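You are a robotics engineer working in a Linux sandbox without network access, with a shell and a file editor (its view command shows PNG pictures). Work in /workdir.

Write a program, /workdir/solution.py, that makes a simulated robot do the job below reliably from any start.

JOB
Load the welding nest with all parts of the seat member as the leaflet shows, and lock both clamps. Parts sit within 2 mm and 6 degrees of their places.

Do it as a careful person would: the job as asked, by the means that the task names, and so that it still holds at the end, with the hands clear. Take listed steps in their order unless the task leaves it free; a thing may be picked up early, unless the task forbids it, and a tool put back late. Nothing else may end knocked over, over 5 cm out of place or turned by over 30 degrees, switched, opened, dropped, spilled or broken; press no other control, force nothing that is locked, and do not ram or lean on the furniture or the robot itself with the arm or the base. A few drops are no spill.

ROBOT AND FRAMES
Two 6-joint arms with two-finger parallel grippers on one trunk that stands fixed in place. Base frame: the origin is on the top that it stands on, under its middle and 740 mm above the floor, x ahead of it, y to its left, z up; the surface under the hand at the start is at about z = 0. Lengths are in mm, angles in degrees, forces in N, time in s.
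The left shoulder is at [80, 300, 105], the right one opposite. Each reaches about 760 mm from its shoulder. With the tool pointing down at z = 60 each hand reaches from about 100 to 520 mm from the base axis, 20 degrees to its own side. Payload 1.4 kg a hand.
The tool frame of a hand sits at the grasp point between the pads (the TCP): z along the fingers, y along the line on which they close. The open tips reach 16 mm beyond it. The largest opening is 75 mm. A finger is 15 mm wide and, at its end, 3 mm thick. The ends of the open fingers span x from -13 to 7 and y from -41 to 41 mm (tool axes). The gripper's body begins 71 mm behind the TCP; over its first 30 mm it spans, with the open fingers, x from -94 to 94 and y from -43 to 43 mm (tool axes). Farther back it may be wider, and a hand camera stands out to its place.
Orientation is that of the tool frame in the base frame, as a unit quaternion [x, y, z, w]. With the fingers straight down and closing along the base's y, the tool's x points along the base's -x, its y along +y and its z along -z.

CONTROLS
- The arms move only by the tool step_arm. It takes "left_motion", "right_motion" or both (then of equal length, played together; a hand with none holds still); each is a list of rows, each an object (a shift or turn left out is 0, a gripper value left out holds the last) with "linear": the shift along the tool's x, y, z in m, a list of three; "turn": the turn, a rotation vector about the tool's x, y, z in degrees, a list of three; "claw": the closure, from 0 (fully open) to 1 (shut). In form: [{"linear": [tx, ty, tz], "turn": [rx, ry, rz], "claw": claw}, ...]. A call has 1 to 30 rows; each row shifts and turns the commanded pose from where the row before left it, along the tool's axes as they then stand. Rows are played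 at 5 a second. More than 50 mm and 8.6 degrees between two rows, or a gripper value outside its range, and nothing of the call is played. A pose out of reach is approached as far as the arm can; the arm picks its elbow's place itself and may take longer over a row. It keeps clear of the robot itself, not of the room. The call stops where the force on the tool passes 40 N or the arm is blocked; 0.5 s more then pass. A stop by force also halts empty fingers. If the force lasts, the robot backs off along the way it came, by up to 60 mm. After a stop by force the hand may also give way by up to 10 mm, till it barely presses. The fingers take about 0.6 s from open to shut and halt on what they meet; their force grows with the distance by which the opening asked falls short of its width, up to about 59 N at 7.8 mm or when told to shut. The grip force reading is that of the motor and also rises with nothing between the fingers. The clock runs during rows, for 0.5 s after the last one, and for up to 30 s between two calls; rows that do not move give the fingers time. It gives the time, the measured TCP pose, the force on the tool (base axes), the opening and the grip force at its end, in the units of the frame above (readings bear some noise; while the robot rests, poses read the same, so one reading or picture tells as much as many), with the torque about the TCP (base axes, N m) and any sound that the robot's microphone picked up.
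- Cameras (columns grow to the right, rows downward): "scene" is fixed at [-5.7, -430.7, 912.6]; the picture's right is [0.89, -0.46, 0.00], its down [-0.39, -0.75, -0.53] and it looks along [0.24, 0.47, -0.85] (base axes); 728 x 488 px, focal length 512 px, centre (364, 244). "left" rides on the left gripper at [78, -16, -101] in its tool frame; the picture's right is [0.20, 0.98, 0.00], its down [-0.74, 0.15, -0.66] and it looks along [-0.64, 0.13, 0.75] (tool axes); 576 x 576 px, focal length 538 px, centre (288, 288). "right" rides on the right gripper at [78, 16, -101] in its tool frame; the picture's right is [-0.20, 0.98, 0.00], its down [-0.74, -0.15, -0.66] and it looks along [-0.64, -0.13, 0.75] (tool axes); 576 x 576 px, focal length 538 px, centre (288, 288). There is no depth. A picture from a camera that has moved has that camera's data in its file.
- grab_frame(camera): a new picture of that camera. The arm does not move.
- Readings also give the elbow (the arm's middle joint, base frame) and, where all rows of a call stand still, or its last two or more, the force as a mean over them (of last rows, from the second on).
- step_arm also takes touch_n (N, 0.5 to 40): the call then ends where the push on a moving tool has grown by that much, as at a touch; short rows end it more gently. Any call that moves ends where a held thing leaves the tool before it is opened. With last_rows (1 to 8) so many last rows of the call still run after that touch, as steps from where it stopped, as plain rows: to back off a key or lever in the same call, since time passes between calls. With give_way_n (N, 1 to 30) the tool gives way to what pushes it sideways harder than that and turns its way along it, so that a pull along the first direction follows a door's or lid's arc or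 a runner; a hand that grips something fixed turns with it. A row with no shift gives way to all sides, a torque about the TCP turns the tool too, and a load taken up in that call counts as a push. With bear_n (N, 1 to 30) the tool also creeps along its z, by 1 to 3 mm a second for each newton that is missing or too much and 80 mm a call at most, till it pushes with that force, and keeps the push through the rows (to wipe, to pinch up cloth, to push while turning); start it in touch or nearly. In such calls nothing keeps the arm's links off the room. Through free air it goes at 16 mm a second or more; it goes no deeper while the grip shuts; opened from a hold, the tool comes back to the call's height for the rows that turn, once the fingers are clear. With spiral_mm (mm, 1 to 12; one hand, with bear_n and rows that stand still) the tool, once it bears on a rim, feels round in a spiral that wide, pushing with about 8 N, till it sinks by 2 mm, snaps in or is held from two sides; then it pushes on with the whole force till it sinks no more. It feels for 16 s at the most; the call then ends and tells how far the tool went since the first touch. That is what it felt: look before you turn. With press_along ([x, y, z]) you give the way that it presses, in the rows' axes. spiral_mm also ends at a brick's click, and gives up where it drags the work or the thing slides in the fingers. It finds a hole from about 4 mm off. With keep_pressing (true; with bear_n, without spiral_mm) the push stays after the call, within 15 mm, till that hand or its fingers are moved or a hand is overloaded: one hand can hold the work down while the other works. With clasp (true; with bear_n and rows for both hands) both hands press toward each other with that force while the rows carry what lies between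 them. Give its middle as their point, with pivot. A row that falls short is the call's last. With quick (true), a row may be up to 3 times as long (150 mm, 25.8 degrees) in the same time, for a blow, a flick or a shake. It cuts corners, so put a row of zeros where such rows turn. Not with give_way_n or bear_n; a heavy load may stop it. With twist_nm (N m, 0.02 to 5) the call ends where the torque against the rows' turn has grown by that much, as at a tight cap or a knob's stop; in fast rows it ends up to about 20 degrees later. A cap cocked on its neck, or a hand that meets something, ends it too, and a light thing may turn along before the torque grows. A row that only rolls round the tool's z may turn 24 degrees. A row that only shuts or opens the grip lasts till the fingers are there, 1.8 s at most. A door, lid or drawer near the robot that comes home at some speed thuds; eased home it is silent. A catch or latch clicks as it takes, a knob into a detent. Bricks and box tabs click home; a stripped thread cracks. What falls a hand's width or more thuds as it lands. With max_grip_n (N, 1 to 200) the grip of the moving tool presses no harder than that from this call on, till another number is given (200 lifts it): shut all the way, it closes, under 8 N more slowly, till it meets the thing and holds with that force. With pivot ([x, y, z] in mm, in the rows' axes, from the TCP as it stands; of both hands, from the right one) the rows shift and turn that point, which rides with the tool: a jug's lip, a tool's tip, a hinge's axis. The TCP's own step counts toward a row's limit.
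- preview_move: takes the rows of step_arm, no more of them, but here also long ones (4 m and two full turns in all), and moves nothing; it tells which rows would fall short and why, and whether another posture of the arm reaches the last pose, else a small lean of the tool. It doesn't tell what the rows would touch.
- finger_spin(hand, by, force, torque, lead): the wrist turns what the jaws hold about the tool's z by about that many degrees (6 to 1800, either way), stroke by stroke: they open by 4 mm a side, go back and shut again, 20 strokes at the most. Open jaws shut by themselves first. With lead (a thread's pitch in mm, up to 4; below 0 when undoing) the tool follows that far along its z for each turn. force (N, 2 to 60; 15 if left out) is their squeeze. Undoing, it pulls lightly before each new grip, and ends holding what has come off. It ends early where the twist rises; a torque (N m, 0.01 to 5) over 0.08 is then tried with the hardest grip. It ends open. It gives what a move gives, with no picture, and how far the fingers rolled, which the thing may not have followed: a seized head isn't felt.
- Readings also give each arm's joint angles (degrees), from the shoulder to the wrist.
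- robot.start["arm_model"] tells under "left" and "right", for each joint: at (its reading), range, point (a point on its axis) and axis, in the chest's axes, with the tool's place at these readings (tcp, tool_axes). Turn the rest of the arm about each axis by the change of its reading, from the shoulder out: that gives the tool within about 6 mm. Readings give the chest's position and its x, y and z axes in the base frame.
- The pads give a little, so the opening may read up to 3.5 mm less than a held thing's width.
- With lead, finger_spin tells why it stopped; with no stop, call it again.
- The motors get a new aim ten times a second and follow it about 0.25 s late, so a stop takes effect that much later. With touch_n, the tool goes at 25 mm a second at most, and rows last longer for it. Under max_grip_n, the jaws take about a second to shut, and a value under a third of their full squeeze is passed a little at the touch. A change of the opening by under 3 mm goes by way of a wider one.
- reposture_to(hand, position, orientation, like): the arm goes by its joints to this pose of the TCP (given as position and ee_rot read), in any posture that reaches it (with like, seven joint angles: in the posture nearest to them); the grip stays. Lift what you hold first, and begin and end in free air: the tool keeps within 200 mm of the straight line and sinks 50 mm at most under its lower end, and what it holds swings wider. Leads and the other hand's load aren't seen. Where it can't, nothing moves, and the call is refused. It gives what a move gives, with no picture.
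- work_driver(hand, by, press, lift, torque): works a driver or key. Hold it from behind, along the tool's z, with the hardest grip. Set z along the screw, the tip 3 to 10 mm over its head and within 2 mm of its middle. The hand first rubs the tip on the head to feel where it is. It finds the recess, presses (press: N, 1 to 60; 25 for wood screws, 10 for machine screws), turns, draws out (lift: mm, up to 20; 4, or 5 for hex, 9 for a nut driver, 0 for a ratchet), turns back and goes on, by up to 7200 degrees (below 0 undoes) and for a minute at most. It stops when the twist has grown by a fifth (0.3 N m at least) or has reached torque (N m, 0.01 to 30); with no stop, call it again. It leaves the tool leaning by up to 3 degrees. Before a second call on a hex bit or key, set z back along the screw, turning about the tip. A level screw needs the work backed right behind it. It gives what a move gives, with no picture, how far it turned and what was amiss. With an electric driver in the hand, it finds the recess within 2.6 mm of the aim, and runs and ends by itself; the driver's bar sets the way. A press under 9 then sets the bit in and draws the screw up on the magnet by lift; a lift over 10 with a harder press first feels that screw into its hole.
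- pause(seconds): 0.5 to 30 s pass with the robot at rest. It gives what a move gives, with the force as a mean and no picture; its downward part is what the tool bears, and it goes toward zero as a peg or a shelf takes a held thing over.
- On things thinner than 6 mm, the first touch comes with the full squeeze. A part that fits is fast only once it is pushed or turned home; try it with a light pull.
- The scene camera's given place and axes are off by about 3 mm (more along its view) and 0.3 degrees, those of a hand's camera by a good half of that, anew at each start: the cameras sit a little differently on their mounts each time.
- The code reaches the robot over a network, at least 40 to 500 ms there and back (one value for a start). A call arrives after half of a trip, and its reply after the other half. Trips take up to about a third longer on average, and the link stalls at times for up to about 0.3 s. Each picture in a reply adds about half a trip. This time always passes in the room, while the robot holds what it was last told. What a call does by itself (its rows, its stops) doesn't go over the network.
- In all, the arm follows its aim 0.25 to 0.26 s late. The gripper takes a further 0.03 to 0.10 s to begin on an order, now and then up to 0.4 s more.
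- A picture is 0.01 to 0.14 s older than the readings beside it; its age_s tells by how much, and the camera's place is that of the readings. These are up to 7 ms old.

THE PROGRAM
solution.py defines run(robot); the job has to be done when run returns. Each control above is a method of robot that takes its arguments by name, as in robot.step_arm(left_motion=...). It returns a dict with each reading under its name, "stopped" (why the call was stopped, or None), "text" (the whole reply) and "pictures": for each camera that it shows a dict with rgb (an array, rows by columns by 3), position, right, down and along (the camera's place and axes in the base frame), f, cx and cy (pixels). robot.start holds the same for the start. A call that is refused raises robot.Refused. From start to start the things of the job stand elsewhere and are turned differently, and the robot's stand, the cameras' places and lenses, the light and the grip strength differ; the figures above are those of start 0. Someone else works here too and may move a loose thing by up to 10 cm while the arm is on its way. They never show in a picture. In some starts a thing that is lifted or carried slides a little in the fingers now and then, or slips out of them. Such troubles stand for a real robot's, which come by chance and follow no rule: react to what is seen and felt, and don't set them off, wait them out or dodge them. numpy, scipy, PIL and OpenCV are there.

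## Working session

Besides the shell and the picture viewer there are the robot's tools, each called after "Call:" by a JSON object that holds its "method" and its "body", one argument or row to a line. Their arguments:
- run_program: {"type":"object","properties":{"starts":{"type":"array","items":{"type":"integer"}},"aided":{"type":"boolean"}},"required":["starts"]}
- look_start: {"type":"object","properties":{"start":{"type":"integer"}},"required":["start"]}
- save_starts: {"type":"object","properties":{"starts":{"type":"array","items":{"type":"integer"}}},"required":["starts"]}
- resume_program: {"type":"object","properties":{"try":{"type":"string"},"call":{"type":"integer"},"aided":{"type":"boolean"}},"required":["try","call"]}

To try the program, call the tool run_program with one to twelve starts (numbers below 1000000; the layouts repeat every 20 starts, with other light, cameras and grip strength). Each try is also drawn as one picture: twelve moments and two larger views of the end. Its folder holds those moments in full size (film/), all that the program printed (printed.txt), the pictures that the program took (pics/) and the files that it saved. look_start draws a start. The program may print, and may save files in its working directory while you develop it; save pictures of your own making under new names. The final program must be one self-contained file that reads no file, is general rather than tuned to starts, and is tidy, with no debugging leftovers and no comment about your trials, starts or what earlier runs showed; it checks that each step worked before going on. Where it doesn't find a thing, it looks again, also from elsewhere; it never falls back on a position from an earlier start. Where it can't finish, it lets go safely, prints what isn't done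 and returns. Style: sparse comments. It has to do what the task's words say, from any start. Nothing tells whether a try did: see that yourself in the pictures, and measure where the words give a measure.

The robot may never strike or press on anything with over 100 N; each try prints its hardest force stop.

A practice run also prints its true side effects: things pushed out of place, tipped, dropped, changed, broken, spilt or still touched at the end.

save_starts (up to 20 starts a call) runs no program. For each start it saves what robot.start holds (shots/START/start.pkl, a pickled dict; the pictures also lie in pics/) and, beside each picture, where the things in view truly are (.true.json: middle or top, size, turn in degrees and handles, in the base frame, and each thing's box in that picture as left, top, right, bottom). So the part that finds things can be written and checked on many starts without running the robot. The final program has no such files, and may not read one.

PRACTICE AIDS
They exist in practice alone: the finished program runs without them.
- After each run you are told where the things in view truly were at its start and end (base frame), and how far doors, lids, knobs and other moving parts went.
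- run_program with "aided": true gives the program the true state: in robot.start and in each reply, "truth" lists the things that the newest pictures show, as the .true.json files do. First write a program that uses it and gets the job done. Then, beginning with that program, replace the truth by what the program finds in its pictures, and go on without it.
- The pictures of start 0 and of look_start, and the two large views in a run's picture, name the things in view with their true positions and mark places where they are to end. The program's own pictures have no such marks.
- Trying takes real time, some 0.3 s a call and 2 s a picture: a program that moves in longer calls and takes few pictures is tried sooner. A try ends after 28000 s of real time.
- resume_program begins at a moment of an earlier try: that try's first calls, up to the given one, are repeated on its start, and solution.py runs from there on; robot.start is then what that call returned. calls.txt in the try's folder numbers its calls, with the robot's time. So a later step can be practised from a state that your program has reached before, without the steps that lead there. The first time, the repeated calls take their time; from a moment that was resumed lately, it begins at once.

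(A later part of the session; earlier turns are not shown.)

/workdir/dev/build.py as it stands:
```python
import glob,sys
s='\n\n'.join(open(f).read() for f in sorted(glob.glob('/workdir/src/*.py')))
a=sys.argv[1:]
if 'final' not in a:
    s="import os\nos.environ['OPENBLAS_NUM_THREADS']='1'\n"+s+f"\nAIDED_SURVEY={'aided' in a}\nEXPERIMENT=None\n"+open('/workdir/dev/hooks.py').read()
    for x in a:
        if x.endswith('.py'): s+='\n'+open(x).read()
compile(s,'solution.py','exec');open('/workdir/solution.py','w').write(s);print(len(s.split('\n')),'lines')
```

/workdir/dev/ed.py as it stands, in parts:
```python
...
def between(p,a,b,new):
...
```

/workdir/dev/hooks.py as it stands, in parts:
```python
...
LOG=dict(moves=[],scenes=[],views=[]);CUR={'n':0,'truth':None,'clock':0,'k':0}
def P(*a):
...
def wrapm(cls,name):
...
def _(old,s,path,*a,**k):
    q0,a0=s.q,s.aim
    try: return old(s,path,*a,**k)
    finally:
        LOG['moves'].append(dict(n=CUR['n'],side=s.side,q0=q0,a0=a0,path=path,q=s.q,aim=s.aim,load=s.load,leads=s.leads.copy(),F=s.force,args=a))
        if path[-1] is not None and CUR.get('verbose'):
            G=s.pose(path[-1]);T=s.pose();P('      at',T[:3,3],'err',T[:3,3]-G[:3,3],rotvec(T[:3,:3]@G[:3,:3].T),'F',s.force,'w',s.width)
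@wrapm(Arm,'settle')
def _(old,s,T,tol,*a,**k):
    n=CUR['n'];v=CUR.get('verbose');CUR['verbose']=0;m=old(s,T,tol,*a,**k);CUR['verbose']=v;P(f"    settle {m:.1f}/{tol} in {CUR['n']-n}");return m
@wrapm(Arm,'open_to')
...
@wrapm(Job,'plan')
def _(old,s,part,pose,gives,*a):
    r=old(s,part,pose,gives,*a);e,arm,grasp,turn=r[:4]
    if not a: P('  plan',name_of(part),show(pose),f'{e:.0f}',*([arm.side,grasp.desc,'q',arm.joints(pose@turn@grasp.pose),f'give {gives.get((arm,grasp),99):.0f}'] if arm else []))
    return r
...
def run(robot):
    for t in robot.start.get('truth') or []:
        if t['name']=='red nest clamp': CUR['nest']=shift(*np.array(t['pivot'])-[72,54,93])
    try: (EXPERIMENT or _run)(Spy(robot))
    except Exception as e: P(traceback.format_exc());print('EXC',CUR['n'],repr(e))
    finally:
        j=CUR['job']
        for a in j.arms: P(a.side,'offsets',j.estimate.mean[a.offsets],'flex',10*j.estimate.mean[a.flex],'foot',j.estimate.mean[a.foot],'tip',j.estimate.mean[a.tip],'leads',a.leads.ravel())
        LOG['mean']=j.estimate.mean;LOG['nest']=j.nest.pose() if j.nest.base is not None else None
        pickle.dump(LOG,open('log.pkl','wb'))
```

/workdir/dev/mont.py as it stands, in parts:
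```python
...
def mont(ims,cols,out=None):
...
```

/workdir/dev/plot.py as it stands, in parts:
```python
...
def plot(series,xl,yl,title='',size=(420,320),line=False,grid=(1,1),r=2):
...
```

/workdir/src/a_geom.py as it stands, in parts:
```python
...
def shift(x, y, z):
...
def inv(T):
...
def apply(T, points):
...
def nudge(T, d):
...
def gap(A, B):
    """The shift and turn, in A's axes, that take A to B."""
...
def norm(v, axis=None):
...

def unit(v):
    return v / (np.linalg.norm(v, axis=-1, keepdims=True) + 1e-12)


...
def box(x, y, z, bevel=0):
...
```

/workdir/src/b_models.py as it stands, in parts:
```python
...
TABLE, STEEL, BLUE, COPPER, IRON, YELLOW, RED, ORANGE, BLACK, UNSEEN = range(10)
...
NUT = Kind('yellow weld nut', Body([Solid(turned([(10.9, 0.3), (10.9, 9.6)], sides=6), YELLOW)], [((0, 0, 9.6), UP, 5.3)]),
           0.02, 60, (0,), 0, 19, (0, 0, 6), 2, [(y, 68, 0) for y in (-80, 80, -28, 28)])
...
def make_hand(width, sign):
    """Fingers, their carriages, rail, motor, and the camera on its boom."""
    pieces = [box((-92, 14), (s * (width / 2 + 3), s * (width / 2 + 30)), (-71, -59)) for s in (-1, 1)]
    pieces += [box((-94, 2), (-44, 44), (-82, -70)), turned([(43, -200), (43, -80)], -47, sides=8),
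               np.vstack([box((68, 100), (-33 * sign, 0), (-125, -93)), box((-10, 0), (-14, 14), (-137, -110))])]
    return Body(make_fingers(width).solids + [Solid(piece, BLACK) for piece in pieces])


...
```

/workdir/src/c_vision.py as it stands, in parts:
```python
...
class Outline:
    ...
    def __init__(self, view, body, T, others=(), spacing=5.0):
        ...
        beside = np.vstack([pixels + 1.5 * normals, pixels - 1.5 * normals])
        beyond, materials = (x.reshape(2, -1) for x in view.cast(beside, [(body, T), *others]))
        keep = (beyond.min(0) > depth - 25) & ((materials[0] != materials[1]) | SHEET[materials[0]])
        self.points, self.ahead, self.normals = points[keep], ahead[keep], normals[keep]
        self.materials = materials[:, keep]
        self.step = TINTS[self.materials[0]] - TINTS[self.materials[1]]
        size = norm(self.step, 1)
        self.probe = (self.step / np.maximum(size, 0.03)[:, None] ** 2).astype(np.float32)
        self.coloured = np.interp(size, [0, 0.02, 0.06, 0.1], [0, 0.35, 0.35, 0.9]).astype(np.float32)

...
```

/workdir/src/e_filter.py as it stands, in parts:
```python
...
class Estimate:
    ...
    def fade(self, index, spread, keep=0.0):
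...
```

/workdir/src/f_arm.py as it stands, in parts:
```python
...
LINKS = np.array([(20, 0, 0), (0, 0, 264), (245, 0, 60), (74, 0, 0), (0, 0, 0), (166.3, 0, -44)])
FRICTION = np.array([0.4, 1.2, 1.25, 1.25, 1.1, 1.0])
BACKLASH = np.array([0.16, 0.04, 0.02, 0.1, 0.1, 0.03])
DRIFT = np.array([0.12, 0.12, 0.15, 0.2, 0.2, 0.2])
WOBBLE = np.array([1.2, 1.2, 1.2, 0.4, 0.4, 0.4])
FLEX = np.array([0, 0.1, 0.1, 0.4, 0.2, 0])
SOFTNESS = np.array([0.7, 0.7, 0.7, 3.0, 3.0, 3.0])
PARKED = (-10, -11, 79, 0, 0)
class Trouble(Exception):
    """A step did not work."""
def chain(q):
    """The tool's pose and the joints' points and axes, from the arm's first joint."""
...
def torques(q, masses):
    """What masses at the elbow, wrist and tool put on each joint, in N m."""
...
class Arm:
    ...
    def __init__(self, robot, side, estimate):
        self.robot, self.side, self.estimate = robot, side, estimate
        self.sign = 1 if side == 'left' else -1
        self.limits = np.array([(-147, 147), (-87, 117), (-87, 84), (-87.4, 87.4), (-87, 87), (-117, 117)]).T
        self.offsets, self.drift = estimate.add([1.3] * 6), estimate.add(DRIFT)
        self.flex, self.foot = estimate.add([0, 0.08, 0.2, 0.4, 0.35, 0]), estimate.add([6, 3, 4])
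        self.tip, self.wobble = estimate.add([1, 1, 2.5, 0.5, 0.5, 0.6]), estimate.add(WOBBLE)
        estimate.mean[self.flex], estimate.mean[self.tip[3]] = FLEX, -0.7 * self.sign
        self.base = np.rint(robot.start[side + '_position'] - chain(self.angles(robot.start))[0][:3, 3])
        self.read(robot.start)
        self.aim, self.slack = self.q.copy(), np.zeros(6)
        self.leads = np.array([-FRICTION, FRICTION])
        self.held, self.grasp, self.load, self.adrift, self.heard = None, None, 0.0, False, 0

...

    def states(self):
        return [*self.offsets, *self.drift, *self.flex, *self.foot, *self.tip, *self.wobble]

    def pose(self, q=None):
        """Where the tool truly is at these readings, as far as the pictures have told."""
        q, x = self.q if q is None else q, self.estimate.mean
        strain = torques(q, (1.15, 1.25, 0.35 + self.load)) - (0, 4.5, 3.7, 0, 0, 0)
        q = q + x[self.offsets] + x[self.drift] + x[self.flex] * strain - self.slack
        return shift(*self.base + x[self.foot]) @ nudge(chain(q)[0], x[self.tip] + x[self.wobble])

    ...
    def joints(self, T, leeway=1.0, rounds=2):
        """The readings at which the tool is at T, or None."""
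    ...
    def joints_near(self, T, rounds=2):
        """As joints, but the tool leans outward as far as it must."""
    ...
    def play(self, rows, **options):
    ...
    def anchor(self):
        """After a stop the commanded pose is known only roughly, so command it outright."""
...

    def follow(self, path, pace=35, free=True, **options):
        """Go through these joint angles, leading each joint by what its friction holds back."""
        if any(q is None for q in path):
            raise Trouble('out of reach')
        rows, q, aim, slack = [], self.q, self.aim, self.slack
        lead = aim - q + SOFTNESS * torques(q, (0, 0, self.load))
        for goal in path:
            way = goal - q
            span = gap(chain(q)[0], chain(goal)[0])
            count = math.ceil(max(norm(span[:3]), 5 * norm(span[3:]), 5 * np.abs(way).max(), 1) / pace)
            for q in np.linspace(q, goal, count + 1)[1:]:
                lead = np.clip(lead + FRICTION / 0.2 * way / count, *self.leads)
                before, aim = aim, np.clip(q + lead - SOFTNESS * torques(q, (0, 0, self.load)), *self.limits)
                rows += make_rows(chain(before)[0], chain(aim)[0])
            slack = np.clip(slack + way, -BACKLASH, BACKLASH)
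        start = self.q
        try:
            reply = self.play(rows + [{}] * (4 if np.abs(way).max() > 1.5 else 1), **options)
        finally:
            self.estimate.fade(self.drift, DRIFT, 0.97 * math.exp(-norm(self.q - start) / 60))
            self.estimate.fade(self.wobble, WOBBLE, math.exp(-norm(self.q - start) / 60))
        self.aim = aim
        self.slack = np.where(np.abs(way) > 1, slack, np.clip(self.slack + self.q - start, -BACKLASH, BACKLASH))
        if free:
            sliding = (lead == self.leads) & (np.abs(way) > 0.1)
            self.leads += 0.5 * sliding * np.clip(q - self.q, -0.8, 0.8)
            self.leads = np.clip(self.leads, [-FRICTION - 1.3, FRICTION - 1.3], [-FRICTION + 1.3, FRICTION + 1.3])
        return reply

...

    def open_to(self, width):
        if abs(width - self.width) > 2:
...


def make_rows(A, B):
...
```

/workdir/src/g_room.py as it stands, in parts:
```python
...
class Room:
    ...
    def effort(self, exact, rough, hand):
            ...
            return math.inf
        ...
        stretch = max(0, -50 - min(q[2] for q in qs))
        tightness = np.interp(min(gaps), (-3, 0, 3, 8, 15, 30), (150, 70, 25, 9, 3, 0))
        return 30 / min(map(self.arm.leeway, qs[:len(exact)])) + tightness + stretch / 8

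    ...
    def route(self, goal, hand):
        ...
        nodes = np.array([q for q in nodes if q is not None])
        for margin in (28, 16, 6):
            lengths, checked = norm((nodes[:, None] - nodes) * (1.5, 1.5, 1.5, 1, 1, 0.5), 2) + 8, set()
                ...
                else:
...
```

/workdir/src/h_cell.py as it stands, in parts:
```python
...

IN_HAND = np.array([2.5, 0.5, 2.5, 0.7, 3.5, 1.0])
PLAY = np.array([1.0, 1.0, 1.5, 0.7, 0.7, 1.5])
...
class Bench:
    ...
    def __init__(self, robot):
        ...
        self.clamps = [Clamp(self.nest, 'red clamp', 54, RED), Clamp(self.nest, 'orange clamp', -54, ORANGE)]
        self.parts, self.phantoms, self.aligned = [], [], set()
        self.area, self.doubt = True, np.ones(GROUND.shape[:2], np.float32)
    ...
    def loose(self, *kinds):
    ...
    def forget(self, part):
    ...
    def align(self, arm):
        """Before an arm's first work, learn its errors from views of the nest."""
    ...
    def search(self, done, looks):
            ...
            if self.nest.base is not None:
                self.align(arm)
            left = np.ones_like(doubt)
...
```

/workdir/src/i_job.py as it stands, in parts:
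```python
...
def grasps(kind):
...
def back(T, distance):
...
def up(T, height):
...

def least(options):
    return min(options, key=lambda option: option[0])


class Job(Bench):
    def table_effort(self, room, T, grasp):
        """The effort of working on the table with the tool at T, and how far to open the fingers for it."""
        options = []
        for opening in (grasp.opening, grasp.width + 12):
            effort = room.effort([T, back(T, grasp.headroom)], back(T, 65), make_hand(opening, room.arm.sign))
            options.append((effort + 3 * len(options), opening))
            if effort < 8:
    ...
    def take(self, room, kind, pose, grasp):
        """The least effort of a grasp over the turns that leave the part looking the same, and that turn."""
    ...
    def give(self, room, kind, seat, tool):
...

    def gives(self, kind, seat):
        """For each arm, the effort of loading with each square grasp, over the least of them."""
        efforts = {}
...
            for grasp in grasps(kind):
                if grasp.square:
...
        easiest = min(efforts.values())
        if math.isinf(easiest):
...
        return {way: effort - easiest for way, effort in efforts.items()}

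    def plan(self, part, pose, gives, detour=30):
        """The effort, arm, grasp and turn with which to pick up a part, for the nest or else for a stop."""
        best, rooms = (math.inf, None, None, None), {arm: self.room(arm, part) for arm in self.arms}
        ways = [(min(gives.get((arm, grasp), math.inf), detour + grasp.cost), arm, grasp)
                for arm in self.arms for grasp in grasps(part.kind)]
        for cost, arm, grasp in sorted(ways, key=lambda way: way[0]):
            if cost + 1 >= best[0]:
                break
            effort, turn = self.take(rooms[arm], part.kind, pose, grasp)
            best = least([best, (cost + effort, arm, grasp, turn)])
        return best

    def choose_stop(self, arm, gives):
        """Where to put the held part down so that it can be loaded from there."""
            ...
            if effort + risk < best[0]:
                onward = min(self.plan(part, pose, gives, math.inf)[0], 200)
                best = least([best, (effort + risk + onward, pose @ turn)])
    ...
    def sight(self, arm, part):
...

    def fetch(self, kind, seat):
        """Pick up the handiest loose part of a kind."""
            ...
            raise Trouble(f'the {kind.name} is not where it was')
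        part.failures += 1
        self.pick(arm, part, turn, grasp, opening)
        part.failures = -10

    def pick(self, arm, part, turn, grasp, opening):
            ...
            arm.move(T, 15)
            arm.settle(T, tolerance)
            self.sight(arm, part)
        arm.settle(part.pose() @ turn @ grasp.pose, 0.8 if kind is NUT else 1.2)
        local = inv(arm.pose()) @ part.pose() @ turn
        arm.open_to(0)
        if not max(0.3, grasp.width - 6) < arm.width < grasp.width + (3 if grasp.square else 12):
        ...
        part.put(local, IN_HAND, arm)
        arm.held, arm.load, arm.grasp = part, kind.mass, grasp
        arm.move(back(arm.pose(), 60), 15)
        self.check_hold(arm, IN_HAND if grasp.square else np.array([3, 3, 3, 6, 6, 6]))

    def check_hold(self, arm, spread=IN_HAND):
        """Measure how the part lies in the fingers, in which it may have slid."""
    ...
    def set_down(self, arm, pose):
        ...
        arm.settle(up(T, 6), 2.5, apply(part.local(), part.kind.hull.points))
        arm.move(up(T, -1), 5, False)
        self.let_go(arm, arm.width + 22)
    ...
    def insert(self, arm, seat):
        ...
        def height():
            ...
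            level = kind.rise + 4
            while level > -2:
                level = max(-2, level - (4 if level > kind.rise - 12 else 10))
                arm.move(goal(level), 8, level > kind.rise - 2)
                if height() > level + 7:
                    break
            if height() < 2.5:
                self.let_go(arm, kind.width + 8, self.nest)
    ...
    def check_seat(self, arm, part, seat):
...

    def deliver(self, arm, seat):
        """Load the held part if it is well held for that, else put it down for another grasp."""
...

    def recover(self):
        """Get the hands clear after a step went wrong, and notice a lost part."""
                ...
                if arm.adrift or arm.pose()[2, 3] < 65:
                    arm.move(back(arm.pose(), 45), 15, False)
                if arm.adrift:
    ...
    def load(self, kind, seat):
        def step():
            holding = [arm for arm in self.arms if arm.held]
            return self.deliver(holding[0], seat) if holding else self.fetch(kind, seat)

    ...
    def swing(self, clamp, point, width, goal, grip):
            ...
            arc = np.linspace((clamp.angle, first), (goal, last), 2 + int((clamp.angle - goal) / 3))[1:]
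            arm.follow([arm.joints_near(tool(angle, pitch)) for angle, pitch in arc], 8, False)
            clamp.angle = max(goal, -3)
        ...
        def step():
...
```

```bash
cd /workdir; cat > dev/x_kick.py <<'E'

def EXPERIMENT(robot):
    s=Job(robot);R=[];rng=np.random.default_rng(1);LOG['servo']=R
    for arm in s.arms:
        for q in([25*arm.sign,42,-50,70,10,0],[40*arm.sign,0,10,60,-10,30]):
            q=np.array(q,float);arm.follow([np.r_[0,PARKED],q]);ends=[]
            for sg in(1,-1):
                arm.follow([q-sg*np.array([4,4,-4,4,4,4])]);arm.follow([q]);ends.append(arm.aim-arm.q)
            c=np.mean(ends,0);P(arm.side,'ends',ends)
            for k in range(60):
                A=rng.uniform(.8,3,6)*FRICTION*rng.choice([-1,1],6)*(rng.random(6)<.6)
                if abs(A[1:4].sum())>7: continue
                q0,a0=arm.q,arm.aim;rest=q0+c
                rows=make_rows(chain(arm.aim)[0],chain(rest+A)[0])+make_rows(chain(rest+A)[0],chain(rest)[0])
                if len(rows)>2: continue
                arm.play(rows+[{}]);arm.aim=rest;R.append(dict(side=arm.side,p=q[1],A=A,dq=arm.q-q0))
        arm.follow([np.r_[0,PARKED]])
E
python3 dev/build.py dev/x_kick.py; cat > dev/kick1.py <<'E'
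from lib import *
from plot import plot
R=pickle.load(open(sorted(glob.glob('runs/*/log.pkl'))[-1],'rb'))['servo'];ims=[]
for j in range(6):
    S=[[r for r in R if r['side']==s and r['p']==p] for s in('left','right') for p in(42,0)]
    ims.append(plot([([r['A'][j] for r in x],[r['dq'][j] for r in x]) for x in S],(-4,4),(-2,2),f'J{j+1}',(500,400),False,(1,.5),3))
mont(ims,3,'tmp/m.png')
E
```

```text
1799 lines
```

Call:
{"method": "run_program", "body": {
  "starts": [0],
  "aided": true
}}

```text
start 0: the program ran to its end; ended at 334 s after 253 calls; force stops 0; side effects: none; picture: runs/017_start0/film.png
truly, at the start (base frame, mm): narrow channel middle [132.0, 75.0, 9.0], turned -68.0 degrees; short stiffener middle [441.0, 422.0, 16.0], turned -177.0 degrees; flanged pressing middle [260.0, 389.0, 18.0], turned -70.0 degrees; seat bracket middle [503.0, 207.0, 15.0], turned 16.0 degrees; seat bracket middle [230.0, -145.0, 15.0], turned 81.0 degrees; yellow weld nut middle [199.0, -319.0, 5.0], turned 26.0 degrees; yellow weld nut middle [306.0, -106.0, 5.0], turned 12.0 degrees; yellow weld nut middle [506.0, 52.0, 5.0], turned -76.0 degrees; yellow weld nut middle [60.0, -113.0, 5.0], turned 172.0 degrees; red nest clamp middle [417.0, 154.0, 106.0], turned to 98.0 degrees (shut -3.0, open 98.0); orange nest clamp middle [417.0, 46.0, 106.0], turned to 98.0 degrees (shut -3.0, open 98.0); leaflet middle [696.0, 137.0, 133.0], turned -89.0 degrees
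truly, at the end (base frame, mm): narrow channel middle [132.0, 75.0, 9.0], turned -68.0 degrees; short stiffener middle [441.0, 422.0, 16.0], turned -177.0 degrees; flanged pressing middle [260.0, 389.0, 18.0], turned -70.0 degrees; seat bracket middle [503.0, 207.0, 15.0], turned 16.0 degrees; crush tube middle [314.0, -233.0, 16.0], turned -23.0 degrees; seat bracket middle [230.0, -145.0, 15.0], turned 81.0 degrees; yellow weld nut middle [199.0, -319.0, 5.0], turned 26.0 degrees; yellow weld nut middle [506.0, 52.0, 5.0], turned -76.0 degrees; red nest clamp middle [417.0, 154.0, 106.0], turned to 98.0 degrees (shut -3.0, open 98.0); orange nest clamp middle [417.0, 46.0, 106.0], turned to 98.0 degrees (shut -3.0, open 98.0); leaflet middle [696.0, 137.0, 133.0], turned -89.0 degrees
truly, parts that move: red nest clamp turns from -3 (shut) to 98 (open) degrees: 98 at the start, 98 to 98 on the way, 98 at the end; orange nest clamp turns from -3 (shut) to 98 (open) degrees: 98 at the start, 98 to 98 on the way, 98 at the end
```

```bash
cd /workdir; python3 dev/kick1.py; grep ends runs/017_start0/log.txt
```

```text
[5 t12 c1] left ends [array([-0. ,  1.1, -0.4,  0.5,  1.1,  0.8]), array([ 0.1, -2.2,  2.2, -2.1, -1.2, -0.8])]
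[70 t96 c1] left ends [array([ 0.6,  1.1, -1.7,  1.3,  1.1,  0.8]), array([-0.4, -1.4,  1.1, -1.1, -1.2, -1.1])]
[133 t180 c1] right ends [array([ 0.2,  1.5, -1.2,  1.1,  1. ,  1. ]), array([-0.1, -2. ,  0.8, -1. , -0.9, -0.9])]
[194 t261 c1] right ends [array([ 0.3,  0.9, -1.1,  1. ,  1.2,  0.8]), array([-0.3, -1.1,  1. , -1.3, -1. , -0.8])]
```

View /workdir/tmp/m.png

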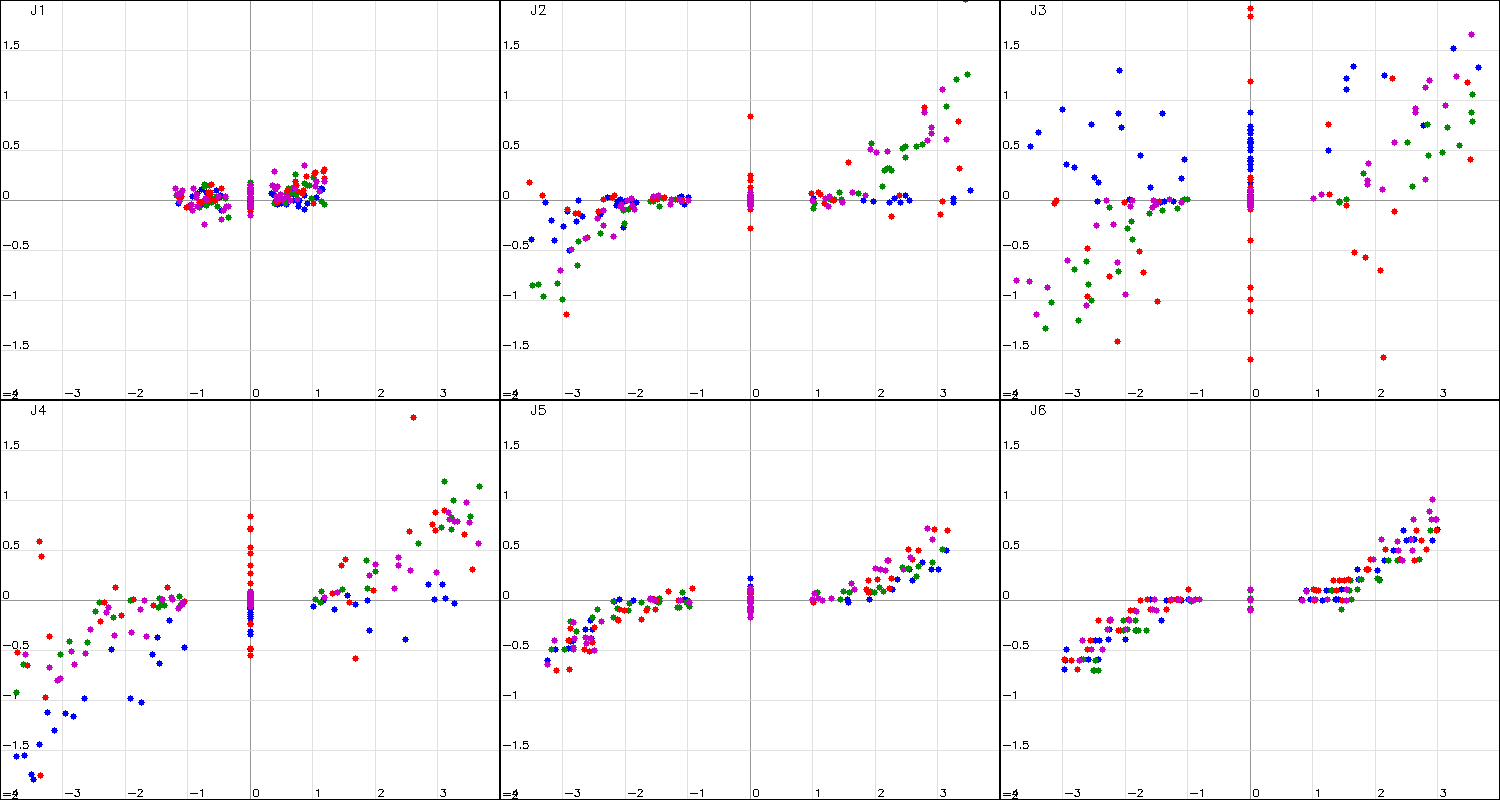

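```bash
cd /workdir; cat > dev/kick2.py <<'E'
from lib import *
R=pickle.load(open(sorted(glob.glob('runs/*/log.pkl'))[-1],'rb'))['servo'];np.set_printoptions(formatter={'float':lambda x:f'{x:4.1f}'})
for s,n in(('right',22),('left',8)):
    q=np.array([42,-50,70.])
    for r in [r for r in R if r['side']==s and r['p']==42][:n]:
        print(q,r['A'][1:4],r['dq'][1:4]);q+=r['dq'][1:4]
E
python3 dev/kick2.py; python3 - <<'E'
import pickle
s=pickle.load(open('/workdir/shots/0/start.pkl','rb'));m=s['arm_model']['left']
for k,v in m.items(): print(k,v)
E
```

```text
[42.0 -50.0 70.0] [-2.2 -0.0  0.0] [ 0.0 -0.0  0.0]
[42.0 -50.0 70.0] [-0.0  3.5 -3.7] [ 0.1  0.4 -0.5]
[42.1 -49.6 69.5] [-2.7 -2.6 -0.0] [-0.1 -0.5  0.0]
[41.9 -50.1 69.5] [-1.5 -0.0  2.0] [ 0.0  0.2  0.1]
[42.0 -49.9 69.6] [ 0.0 -1.7  0.0] [-0.0 -0.7 -0.0]
[41.9 -50.6 69.6] [-2.2  0.0  0.0] [ 0.0 -0.0  0.0]
[42.0 -50.7 69.6] [ 0.0  1.2 -0.0] [-0.0  0.1 -0.0]
[41.9 -50.6 69.6] [-1.6 -2.2  1.5] [ 0.0 -0.8  0.3]
[42.0 -51.4 69.9] [-2.8 -0.0 -0.0] [-0.1 -0.0  0.0]
[41.8 -51.4 70.0] [ 0.0  0.0 -0.0] [ 0.0  0.0  0.0]
[41.8 -51.4 70.0] [ 0.0 -0.0  3.0] [ 0.1 -0.1  0.9]
[41.9 -51.5 70.9] [ 3.3 -2.4  0.0] [ 0.8 -2.6  0.1]
[42.7 -54.1 70.9] [-0.0 -2.6 -3.2] [ 0.0 -1.0 -0.4]
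[42.7 -55.1 70.6] [-0.0  3.5  2.5] [-0.0  1.2  0.7]
[42.7 -53.9 71.2] [-0.0 -1.4  3.4] [ 0.0 -0.0  0.7]
[42.7 -53.9 71.9] [-0.0  1.5 -0.0] [-0.0 -0.1  0.1]
[42.7 -54.0 72.0] [ 1.1 -1.5 -1.9] [ 0.1 -1.0  0.0]
[42.7 -55.0 72.0] [-3.3  1.7  2.6] [ 0.0 -0.5  1.8]
[42.8 -55.5 73.8] [-1.1 -1.7 -2.2] [-0.0 -2.5  0.1]
[42.8 -58.0 73.9] [-0.0 -0.0 -0.0] [ 0.2 -1.6  0.7]
[43.0 -59.6 74.6] [-0.0  0.0 -2.4] [-0.1  0.0 -0.2]
[42.9 -59.6 74.4] [-2.3  0.0 -0.0] [ 0.0  0.0  0.0]
[42.0 -50.0 70.0] [ 0.0 -1.4 -3.6] [ 0.1  0.9 -1.6]
[42.1 -49.1 68.4] [-0.0 -2.1 -1.6] [ 0.0  0.9 -0.5]
[42.1 -48.3 67.9] [-0.0  0.0  3.1] [-0.0  0.6  0.0]
[42.0 -47.7 67.9] [ 2.3  0.0 -0.0] [ 0.0  0.1 -0.0]
[42.0 -47.6 67.9] [-1.0  2.8  0.0] [ 0.0  0.7  0.0]
[42.1 -46.8 67.9] [-2.7  0.0  3.3] [-0.0  0.6 -0.0]
[42.1 -46.3 67.9] [-0.0 -2.1  0.0] [-0.0  1.3 -0.5]
[42.1 -45.0 67.4] [-2.4  1.5 -3.7] [-0.1  1.1 -1.6]
at [0.6, 24.81, 0.0, 76.4, 78.73, 88.72, 1.01]
range [[-148.0, 173.0], [-88.0, 118.0], [0.0, 0.0], [2.0, 175.0], [-88.0, 88.0], [2.0, 178.0], [-118.0, 118.0]]
point [[60.0, 300.0, -40.9], [80.0, 299.8, 0.0], [80.0, 299.8, 0.0], [190.8, 298.6, 239.7], [442.8, 296.0, 250.8], [482.3, 295.6, 176.9], [442.9, 295.2, 141.6]]
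axis [[0.0, 0.0, -1.0], [0.0104, 0.9999, 0.0], [0.0, 0.0, 0.0], [0.0104, 0.9999, 0.0], [0.0104, 0.9999, 0.0], [0.9999, -0.0104, 0.001], [-0.0007, 0.0223, 0.9998]]
slides [False, False, False, False, False, False, False]
tcp [399.0, 292.0, 10.6]
tool_axes [[-1.0, -0.0072, -0.0006], [-0.0072, 0.9997, -0.0223], [0.0007, -0.0223, -0.9998]]
```

```bash
cd /workdir; cat > dev/x_kick.py <<'E'

def EXPERIMENT(robot):
    s=Job(robot)
    for arm in s.arms:
      for anch in(0,1):
        if anch:
            q0=arm.q;arm.adrift=True;arm.anchor();P('anchor',arm.adrift,arm.q-q0,arm.aim-arm.q)
            r=robot.preview_move(**{arm.side+'_motion':[{'linear':[0,0,.001]}]});P({k:v for k,v in r.items() if k!='pictures'},arm.base+chain(arm.aim)[0][:3,3])
        for q3 in(-10,-40,-50,-58):
            q=np.array([25*arm.sign,-q3-8,q3,70,10,0],float);arm.follow([q]);ends=[]
            for sg in(1,-1,1,-1):
                arm.follow([q-sg*np.array([5,5,-5,5,5,5])]);arm.follow([q]);ends.append(arm.aim-arm.q)
            e=np.array(ends);P(arm.side,anch,q3,'centre',e.mean(0),'half',(e[0]+e[2]-e[1]-e[3])/4,'J3',e[:,2])
        arm.follow([np.r_[0,PARKED]])
E
python3 dev/build.py dev/x_kick.py
```

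```text
1796 lines
```

Call:
{"method": "run_program", "body": {
  "starts": [0],
  "aided": true
}}

```text
start 0: the program ran to its end; ended at 291 s after 152 calls; force stops 0; side effects: none; picture: runs/018_start0/film.png
truly, at the start (base frame, mm): narrow channel middle [132.0, 75.0, 9.0], turned -68.0 degrees; short stiffener middle [441.0, 422.0, 16.0], turned -177.0 degrees; flanged pressing middle [260.0, 389.0, 18.0], turned -70.0 degrees; seat bracket middle [503.0, 207.0, 15.0], turned 16.0 degrees; seat bracket middle [230.0, -145.0, 15.0], turned 81.0 degrees; yellow weld nut middle [199.0, -319.0, 5.0], turned 26.0 degrees; yellow weld nut middle [306.0, -106.0, 5.0], turned 12.0 degrees; yellow weld nut middle [506.0, 52.0, 5.0], turned -76.0 degrees; yellow weld nut middle [60.0, -113.0, 5.0], turned 172.0 degrees; red nest clamp middle [417.0, 154.0, 106.0], turned to 98.0 degrees (shut -3.0, open 98.0); orange nest clamp middle [417.0, 46.0, 106.0], turned to 98.0 degrees (shut -3.0, open 98.0); leaflet middle [696.0, 137.0, 133.0], turned -89.0 degrees
truly, at the end (base frame, mm): narrow channel middle [132.0, 75.0, 9.0], turned -68.0 degrees; short stiffener middle [441.0, 422.0, 16.0], turned -177.0 degrees; flanged pressing middle [260.0, 389.0, 18.0], turned -70.0 degrees; seat bracket middle [503.0, 207.0, 15.0], turned 16.0 degrees; crush tube middle [314.0, -233.0, 16.0], turned -23.0 degrees; seat bracket middle [230.0, -145.0, 15.0], turned 81.0 degrees; yellow weld nut middle [199.0, -319.0, 5.0], turned 26.0 degrees; yellow weld nut middle [506.0, 52.0, 5.0], turned -76.0 degrees; red nest clamp middle [417.0, 154.0, 106.0], turned to 98.0 degrees (shut -3.0, open 98.0); orange nest clamp middle [417.0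, 46.0, 106.0], turned to 98.0 degrees (shut -3.0, open 98.0); leaflet middle [696.0, 137.0, 133.0], turned -89.0 degrees
truly, parts that move: red nest clamp turns from -3 (shut) to 98 (open) degrees: 98 at the start, 98 to 98 on the way, 98 at the end; orange nest clamp turns from -3 (shut) to 98 (open) degrees: 98 at the start, 98 to 98 on the way, 98 at the end
```

```bash
cd /workdir; cut -c1-300 runs/018_start0/log.txt | grep -v offsets
```

```text
[9 t18 c1] left 0 -10 centre [ 0.1 -0.1 -0.2 -0.1  0.1 -0. ] half [ 0.3  1.  -1.2  1.2  1.1  0.8] J3 [-1.   1.1 -1.7  1. ]
[18 t35 c1] left 0 -40 centre [-0.1 -0.3  0.1 -0.1  0.1 -0.1] half [ 0.1  1.4 -1.3  1.4  1.1  0.9] J3 [-1.6  1.  -0.8  1.7]
[27 t52 c1] left 0 -50 centre [ 0.  -0.3 -0.2 -0.1  0.  -0. ] half [ 0.1  1.5 -1.2  1.3  1.2  0.8] J3 [-0.8  1.6 -1.8  0.4]
[36 t70 c1] left 0 -58 centre [-0.   0.1 -0.7  0.3  0.  -0. ] half [ 0.2  1.5 -1.2  1.5  1.1  0.8] J3 [-0.   0.9 -3.8  0.1]
[38 t74 c1] anchor False [ 0.1 -0.   0.4 -0.  -0.1  0. ] [-0.2 -0.9  1.2  0.5 -1.1 -0.5]
[39 t74 c1]   REPLY ['every row is in reach']
[39 t74 c1] {'stopped': None, 'text': 'every row is in reach', 'every row is in reach': '', 'truth': [{'name': 'narrow channel', 'centre': [132.0, 75.0, 9.0], 'size': [220.0, 44.0, 18.0], 'yaw': -68.0, 'tilt': 0, 'foot_top_z': [0.0, 18.0]}, {'name': 'short stiffener', 'centre': [441.0, 422.0, 16.0],
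[48 t91 c1] left 1 -10 centre [-0.  -0.1 -0.1 -0.3 -0.   0. ] half [ 0.4  1.  -1.1  1.2  1.1  0.9] J3 [-0.9  1.1 -1.5  0.9]
[57 t108 c1] left 1 -40 centre [-0.1 -0.2 -0.1 -0.2  0.1 -0. ] half [ 0.1  1.3 -0.8  1.   1.2  0.7] J3 [-0.6  1.  -1.   0.4]
[66 t126 c1] left 1 -50 centre [ 0.  -0.5  0.2 -0.3 -0.1  0.1] half [ 0.1  1.5 -1.2  1.2  1.1  0.8] J3 [-2.1  1.3  0.1  1.4]
[75 t143 c1] left 1 -58 centre [ 0.1 -0.6  0.6 -0.4 -0.   0.1] half [-0.1  1.5 -0.9  1.2  1.3  0.7] J3 [-0.3  1.  -0.2  1.9]
[85 t163 c1] right 0 -10 centre [ 0.2  0.  -0.4  0.1  0.   0.1] half [ 0.1  0.9 -1.   1.1  1.   0.8] J3 [-1.2  0.6 -1.6  0.4]
[94 t181 c1] right 0 -40 centre [-0.   0.1 -0.6  0.1  0.1 -0.1] half [-0.   1.5 -1.3  1.3  1.1  0.8] J3 [-1.9 -0.  -1.9  1.5]
[103 t198 c1] right 0 -50 centre [ 0.  -0.6  0.6 -0.7  0.   0.1] half [-0.1  2.1 -1.9  1.7  1.1  0.8] J3 [-1.8  3.1 -0.8  1.8]
[112 t215 c1] right 0 -58 centre [ 0.  -0.3  0.1 -0.3  0.1 -0. ] half [ 0.1  1.7 -1.2  1.3  1.   0.9] J3 [-0.3  2.6 -1.9  0.1]
[114 t219 c1] anchor False [ 0.1  0.   0.1 -0.  -0.  -0. ] [ 0.5 -0.3  0.9  0.7 -1.1 -0.3]
[115 t219 c1]   REPLY ['every row is in reach']
[115 t219 c1] {'stopped': None, 'text': 'every row is in reach', 'every row is in reach': '', 'truth': [{'name': 'narrow channel', 'centre': [132.0, 75.0, 9.0], 'size': [220.0, 44.0, 18.0], 'yaw': -68.0, 'tilt': 0, 'foot_top_z': [0.0, 18.0]}, {'name': 'short stiffener', 'centre': [441.0, 422.0, 16.0
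[124 t236 c1] right 1 -10 centre [ 0.1 -0.1 -0.4  0.2  0.1  0.1] half [ 0.2  1.  -1.2  1.2  1.1  0.8] J3 [-1.7  0.6 -1.5  1. ]
[133 t253 c2] right 1 -40 centre [ 0.   0.  -0.4 -0.   0.   0. ] half [ 0.1  1.5 -1.2  1.2  0.9  0.9] J3 [-1.3  0.8 -1.9  0.8]
[142 t270 c2] right 1 -50 centre [-0.2 -0.6  0.6 -0.2  0.2 -0.1] half [ 0.1  1.9 -1.7  1.7  0.9  0.8] J3 [-1.1  2.9 -1.1  1.8]
[151 t287 c2] right 1 -58 centre [ 0.  -0.1 -0.1 -0.2  0.1  0. ] half [-0.   1.1 -0.   0.7  1.   0.8] J3 [-1.9  0.2  1.7 -0.4]
```

```bash
cd /workdir; cat > dev/fric.py <<'E'
from lib import *
runs=glob.glob('runs/016_*');M=[(k,m) for k,r in enumerate(runs) for m in pickle.load(open(r+'/log.pkl','rb'))['moves']]
for j in range(6):
    X=[];Y=[];K=[]
    for k,m in M:
        p=[m['q0']]+list(m['path']);w=(p[-1]-p[-2])[j]
        if abs(w)<1.5 or (len(m['args'])>1 and m['args'][1] is False) or np.allclose(m['aim'],m['q']): continue
        t=torques(m['q'],(1.15,1.25,.35+m['load']))[j];s=np.sign(w)
        X.append([s,s*abs(t),torques(m['q'],(0,0,m['load']))[j],1,t,s*(abs(w)>8)]);Y.append((m['aim']-m['q'])[j]);K.append(2*k+(m['side']=='left'))
    X,Y,K=np.array(X),np.array(Y),np.array(K);c=np.linalg.lstsq(X,Y,rcond=1e-6)[0];r=Y-X@c
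    print(j+1,len(Y),c,f'sd {r.std():.2f}','per arm',np.array([(r*X[:,0])[K==k].mean() for k in range(8)]).round(1),np.array([r[K==k].mean() for k in range(8)]).round(1))
E
python3 dev/fric.py
```

```text
1 214 [ 0.4   0.    0.   -0.11  0.   -0.18] sd 0.46 per arm [ 0.1  0.2 -0.1  0.  -0.2 -0.  -0.  -0.2] [ 0.  -0.  -0.  -0.2 -0.2  0.1 -0.   0.3]
2 303 [ 0.38  0.14 -0.4  -0.05 -0.   -0.03] sd 0.42 per arm [-0.1 -0.1 -0.   0.1  0.   0.   0.   0. ] [-0.1  0.1 -0.1 -0.   0.1 -0.1 -0.   0.1]
3 472 [ 0.76  0.08 -0.22 -0.35  0.03 -0.04] sd 0.58 per arm [-0.  -0.1 -0.1  0.   0.4 -0.  -0.2 -0. ] [-0.  -0.2 -0.   0.2 -0.1 -0.1 -0.   0.2]
4 508 [ 1.3   0.01 -2.55 -0.18  0.26 -0.07] sd 0.60 per arm [ 0.   0.2 -0.1  0.1  0.1 -0.3 -0.  -0.1] [ 0.  -0.1  0.1  0.  -0.   0.2 -0.  -0.1]
5 178 [ 0.81  0.1  -1.75 -0.04 -0.17  0.16] sd 0.28 per arm [ 0.1 -0.   0.1 -0.1 -0.   0.2  0.  -0.1] [ 0.  -0.1 -0.   0.1 -0.2 -0.  -0.   0. ]
6 129 [ 0.73  4.36  8.34 -0.01 -2.47  0.1 ] sd 0.33 per arm [ 0.   0.   nan  0.1  0.2 -0.1  0.  -0. ] [ 0.1 -0.1  nan -0.2 -0.1  0.1  0.   0.1]/workdir/dev/fric.py:11: RuntimeWarning: Mean of empty slice.
  print(j+1,len(Y),c,f'sd {r.std():.2f}','per arm',np.array([(r*X[:,0])[K==k].mean() for k in range(8)]).round(1),np.array([r[K==k].mean() for k in range(8)]).round(1))
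numpy/_core/_methods.py:144: RuntimeWarning: invalid value encountered in scalar divide
  ret = ret.dtype.type(ret / rcount)
```

```bash
cd /workdir; python3 - <<'E'
import sys;sys.path.insert(0,'/workdir/dev');from ed import *
sub('f_arm.py',"FRICTION = np.array([0.4, 1.2, 1.25, 1.25, 1.1, 1.0])","FRICTION, FRICTION_PER_NM = np.array([0.3, 0.38, 0.76, 1.25, 1.0, 0.85]), np.array([0, 0.14, 0.08, 0, 0, 0])",
"SOFTNESS = np.array([0.7, 0.7, 0.7, 3.0, 3.0, 3.0])","SOFTNESS = np.array([0.4, 0.4, 0.4, 2.3, 2.3, 2.3])",
"        self.leads = np.array([-FRICTION, FRICTION])\n","",
"""        strain = torques(q, (1.15, 1.25, 0.35 + self.load)) - (0, 4.5, 3.7, 0, 0, 0)
        q = q + x[self.offsets] + x[self.drift] + x[self.flex] * strain - self.slack
""","""        q = q + x[self.offsets] + x[self.drift] + x[self.flex] * (self.strain(q) - (0, 4.5, 3.7, 0, 0, 0)) - self.slack
""","    def states(self):","""    def strain(self, q):
        return torques(q, (1.15, 1.25, 0.35 + self.load))

    def friction(self, q):
        return FRICTION + FRICTION_PER_NM * np.abs(self.strain(q))

    def sag(self, q):
        return SOFTNESS * torques(q, (0, 0, self.load)) + (0, 0, 0.15, 0, 0, 0)

    def states(self):""")
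between('f_arm.py',"    def follow","    def open_to",'''    def steer(self, aims, rest):
        aims = [self.aim, *np.clip(aims, *self.limits)]
        start = self.q
        try:
            self.play([row for a, b in zip(aims, aims[1:]) for row in make_rows(chain(a)[0], chain(b)[0])] + [{}] * rest)
            self.aim = aims[-1]
        finally:
            self.slack = np.clip(self.slack + self.q - start, -BACKLASH, BACKLASH)
            self.estimate.fade(self.drift, DRIFT, 0.97 * math.exp(-norm(self.q - start) / 60))
            self.estimate.fade(self.wobble, WOBBLE, math.exp(-norm(self.q - start) / 60))

    def follow(self, path, pace=35):
        """Go through these joint angles, leading each joint by what its friction holds back."""
        if any(q is None for q in path):
            raise Trouble('out of reach')
        aims, q = [], self.q
        lead = self.aim - q + self.sag(q)
        for goal in path:
            way = goal - q
            span = gap(chain(q)[0], chain(goal)[0])
            count = math.ceil(max(norm(span[:3]), 5 * norm(span[3:]), 5 * np.abs(way).max(), 1) / pace)
            for q in np.linspace(q, goal, count + 1)[1:]:
                lead = self.friction(q) * np.clip(lead / self.friction(q) + 5 * way / count, -1, 1)
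                aims.append(q + lead - self.sag(q))
        self.steer(aims, 4 if np.abs(way).max() > 1.5 else 1)
        self.slack = np.where(np.abs(way) > 1, np.sign(way) * BACKLASH, self.slack)

    def move(self, T, pace=20):
        """Go straight to T."""
        start = self.pose()
        way = gap(start, T)
        steps = np.linspace(0, 1, 2 + int(norm(way[:3]) / 20))[1:-1]
        path = [self.joints_near(nudge(start, s * way)) for s in steps]
        goal = self.joints(T, 0.5)
        self.follow(path + [self.joints_near(T) if goal is None else goal], pace)

    def errors(self, T, points, q=None):
        return (apply(self.pose(q), points) - apply(T, points)) * (1, 1, 0.6)

    def correction(self, T, points):
        """The turns of as few joints as will do to bring these points of the tool to where they lie at T."""
        def residual(q):
            return np.r_[self.errors(T, points, q).ravel() / len(points) ** 0.5, 0.35 * gap(T, self.pose(q))[3:]]

        now = residual(self.q)
        J = np.array([10 * (residual(self.q + step) - now) for step in 0.1 * np.eye(6)]).T
        prices = np.array([0.08, 0.15, np.interp(self.q[2], (-55, -20), (0.9, 0.2)), 0.08, 0.05, 0.05])
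        options = []
        for used in itertools.product((0, 1), repeat=6):
            way = -np.linalg.solve((J * used).T @ (J * used) + 0.05 * np.eye(6), (J * used).T @ now)
            options.append((norm(now + J @ way) + prices @ used, way))
        return least(options[1:])[1]

    def settle(self, T, tolerance, points=((0, 0, 10),), tries=10):
        """Correct the last millimetres by kicks, since a steady push makes a stuck joint jump too far."""
        boosts = np.zeros((2, 6))
        for _ in range(tries):
            if norm(self.errors(T, points), 1).max() < tolerance:
                break
            start, way = self.q, self.correction(T, points)
            entry = (way > 0).astype(int), range(6)
            kick = np.sign(way) * (1.3 * self.friction(start) + boosts[entry]) + np.clip(0.7 * way, -0.5, 0.5)
            rest = start + way - self.sag(start)
            self.steer([rest + kick, rest], 1)
            shortfall = 0.8 - (self.q - start) / (way + 1e-9)
            boosts[entry] = np.clip(boosts[entry] + 0.45 * (np.abs(way) > 0.07) * np.clip(shortfall, -1, 1), -0.7, 1.3)
        return norm(self.errors(T, points), 1).max()

''')
sub('i_job.py','''def least(options):
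    return min(options, key=lambda option: option[0])


''','')
sub('a_geom.py','def unit(v):','''def least(options):
    return min(options, key=lambda option: option[0])


def unit(v):''')
sub('b_models.py',"    pieces += [box((-94, 2)","""    pieces += [[(x, s * (width / 2 + y), z) for x, z in ((-5, 9), (-13, 9), (-38, -14), (-73, -59), (-40, -59)) for y in (0, 3)]
               for s in (-1, 1)]
    pieces += [box((-94, 2)""","Fingers, their carriages,","Fingers, their carriages and backs,")
sub('c_vision.py',"        self.coloured = np.interp(size, [0, 0.02, 0.06, 0.1], [0, 0.35, 0.35, 0.9]).astype(np.float32)",
"        glossy = body.solids[0].material == YELLOW\n        self.coloured = np.interp(size, [0, 0.02, 0.06, 0.1], [0, 0.35, 0.35, 0.65 if glossy else 0.9]).astype(np.float32)")
sub('g_room.py',"(150, 70, 25, 9, 3, 0)","(220, 110, 50, 16, 4, 0)","for margin in (28, 16, 6):","for margin in (28, 16, 6, 0):")
between('i_job.py',"    def gives","    def choose_stop",'''    def gives(self, kind, seat):
        """The least effort of loading a part, and by how much it is harder with each arm and square grasp."""
        efforts = {}
        for room in (self.room(arm) for arm in self.arms):
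            for grasp in grasps(kind):
                if grasp.square:
                    efforts[room.arm, grasp] = self.give(room, kind, seat, grasp.pose)[0] / 2 + grasp.cost
        easiest = min(efforts.values())
        if math.isinf(easiest):
            raise Trouble(f'the place of the {kind.name} is out of reach')
        return easiest, {way: effort - easiest for way, effort in efforts.items()}

    def plan(self, part, pose, gives, detour=30, limit=math.inf):
        """The effort, arm, grasp and turn with which to pick up a part, for the nest or else for a stop."""
        best, rooms = (limit, None, None, None), {arm: self.room(arm, part) for arm in self.arms}
        ways = [(min(gives.get((arm, grasp), math.inf), detour + grasp.cost), arm, grasp)
                for arm in self.arms for grasp in grasps(part.kind)]
        for cost, arm, grasp in sorted(ways, key=lambda way: way[0]):
            if cost + 1 >= best[0]:
                break
            effort, turn = self.take(rooms[arm], part.kind, pose, grasp)
            best = least([best, (cost + effort, arm, grasp, turn)])
        return best

''')
sub('i_job.py',"onward = min(self.plan(part, pose, gives, math.inf)[0], 200)","onward = self.plan(part, pose, gives, math.inf, 200)[0]",
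"""        options = []
        for opening in""","""        options, shunned = [], sum(40 for failed in self.failures if norm(gap(failed, T)) < 22)
        for opening in""","options.append((effort + 3 * len(options), opening))","options.append((effort + shunned + 3 * len(options), opening))",
"    def fetch(self, kind, seat):","    def fetch(self, kind, gives):",
"""        part.failures += 1
        self.pick(arm, part, turn, grasp, opening)
        part.failures = -10
""","""        self.failures.append(part.pose() @ turn @ grasp.pose)
        self.pick(arm, part, turn, grasp, opening)
        self.failures.pop()
""","""            arm.settle(T, tolerance)
            self.sight(arm, part)
        arm.settle(part.pose() @ turn @ grasp.pose, 0.8 if kind is NUT else 1.2)
        local = inv(arm.pose()) @ part.pose() @ turn
""","""            if arm.settle(T, tolerance) > 6:
                raise Trouble(f'the way to the {kind.name} is blocked')
            self.sight(arm, part)
        if arm.settle(part.pose() @ turn @ grasp.pose, 0.7 if kind is NUT else 1.1, tries=14) > 3:
            raise Trouble(f'the way to the {kind.name} is blocked')
        local = inv(arm.pose()) @ part.pose() @ turn
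        local = shift(0, -apply(local @ grasp.pose, (0, 0, 0))[1], 0) @ local
""","        self.check_hold(arm, IN_HAND if grasp.square else np.array([3, 3, 3, 6, 6, 6]))","        self.check_hold(arm, np.array([1.5, 0.7, 1.5, 1, 2.5, 2] if grasp.square else [3, 3, 3, 8, 8, 10]))",
"arm.move(up(T, -1), 5, False)","arm.move(up(T, -1), 5)","arm.move(back(arm.pose(), 45), 15, False)","arm.move(back(arm.pose(), 45), 15)","in arc], 8, False)","in arc], 8)",
"""            while level > -2:
                level = max(-2, level - (4 if level > kind.rise - 12 else 10))
                arm.move(goal(level), 8, level > kind.rise - 2)
                if height() > level + 7:
                    break
            if height() < 2.5:""","""            while 1 < height() < level + 8 and level > -5:
                level -= 4 if level > kind.rise - 12 else np.clip(level, 3, 10)
                arm.move(goal(level), 8)
            if height() < 3.5:""","def step():\n            holding","easiest, gives = self.gives(kind, seat)\n\n        def step():\n            holding",
"self.deliver(holding[0], seat) if holding else self.fetch(kind, seat)","self.deliver(holding[0], seat, easiest, gives) if holding else self.fetch(kind, gives)")
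between('i_job.py',"        options = []\n        for part in self.loose(kind)","        self.align(arm)",'''        best = (math.inf, None)
        for part in sorted(self.loose(kind), key=lambda part: -part.score)[:len(kind.seats)]:
            best = least([best, (*self.plan(part, part.pose(), gives, limit=best[0]), part)])
        if best[1] is None:
            self.forget(part)
            raise Trouble(f'the {kind.name} cannot be grasped')
        effort, arm, grasp, turn, part = best
''')
between('i_job.py',"    def deliver","    def recover",'''    def deliver(self, arm, seat, easiest, gives):
        """Load the held part if it is well held for that, else put it down for another grasp."""
        part = arm.held
        square = max(abs((part.local() @ turn)[1, 1]) for turn in part.kind.turns) > 0.985
        if square and not arm.tried:
            effort, target = self.give(self.room(arm), part.kind, seat, inv(part.local()))
            if effort / 2 < easiest + 50:
                arm.tried = True
                self.insert(arm, target)
                self.check_seat(arm, part, seat)
                return
        self.set_down(arm, self.choose_stop(arm, gives))

''')
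sub('i_job.py',"arm.held, arm.load, arm.grasp = part, kind.mass, grasp","arm.held, arm.load, arm.grasp, arm.tried = part, kind.mass, grasp, False")
sub('f_arm.py',"self.held, self.grasp, self.load, self.adrift, self.heard = None, None, 0.0, False, 0","self.held, self.grasp, self.load, self.tried = None, None, 0.0, False\n        self.adrift, self.heard = False, 0")
sub('h_cell.py',"IN_HAND = np.array([2.5, 0.5, 2.5, 0.7, 3.5, 1.0])","IN_HAND = np.array([1.2, 0.4, 1.8, 0.6, 2.5, 0.8])","self.parts, self.phantoms, self.aligned = [], [], set()","self.parts, self.phantoms, self.failures, self.aligned = [], [], [], set()")
H='/workdir/dev/hooks.py'
sub(H,"leads=s.leads.copy(),","",",'leads',a.leads.ravel()","","def _(old,s,part,pose,gives,*a):\n    r=old(s,part,pose,gives,*a)","def _(old,s,part,pose,gives,*a,**k):\n    r=old(s,part,pose,gives,*a,**k)","    if not a: P('  plan'","    if not a and arm: P('  plan'",
"@wrapm(Arm,'settle')","""@wrapm(Arm,'steer')
def _(old,s,aims,rest):
    q0,a0=s.q,s.aim
    try: return old(s,aims,rest)
    finally:
        if CUR.get('kick'): LOG['moves'].append(dict(n=CUR['n'],side=s.side,q0=q0,a0=a0,path=[aims[-1]+s.sag(q0)],q=s.q,aim=aims[0],load=s.load,F=s.force,args='kick'))
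@wrapm(Arm,'settle')""","CUR['verbose']=0;m=old(s,T,tol,*a,**k);CUR['verbose']=v;","CUR['kick']=1;m=old(s,T,tol,*a,**k);CUR['kick']=0;")
E
python3 dev/build.py
```

```text
1819 lines
```

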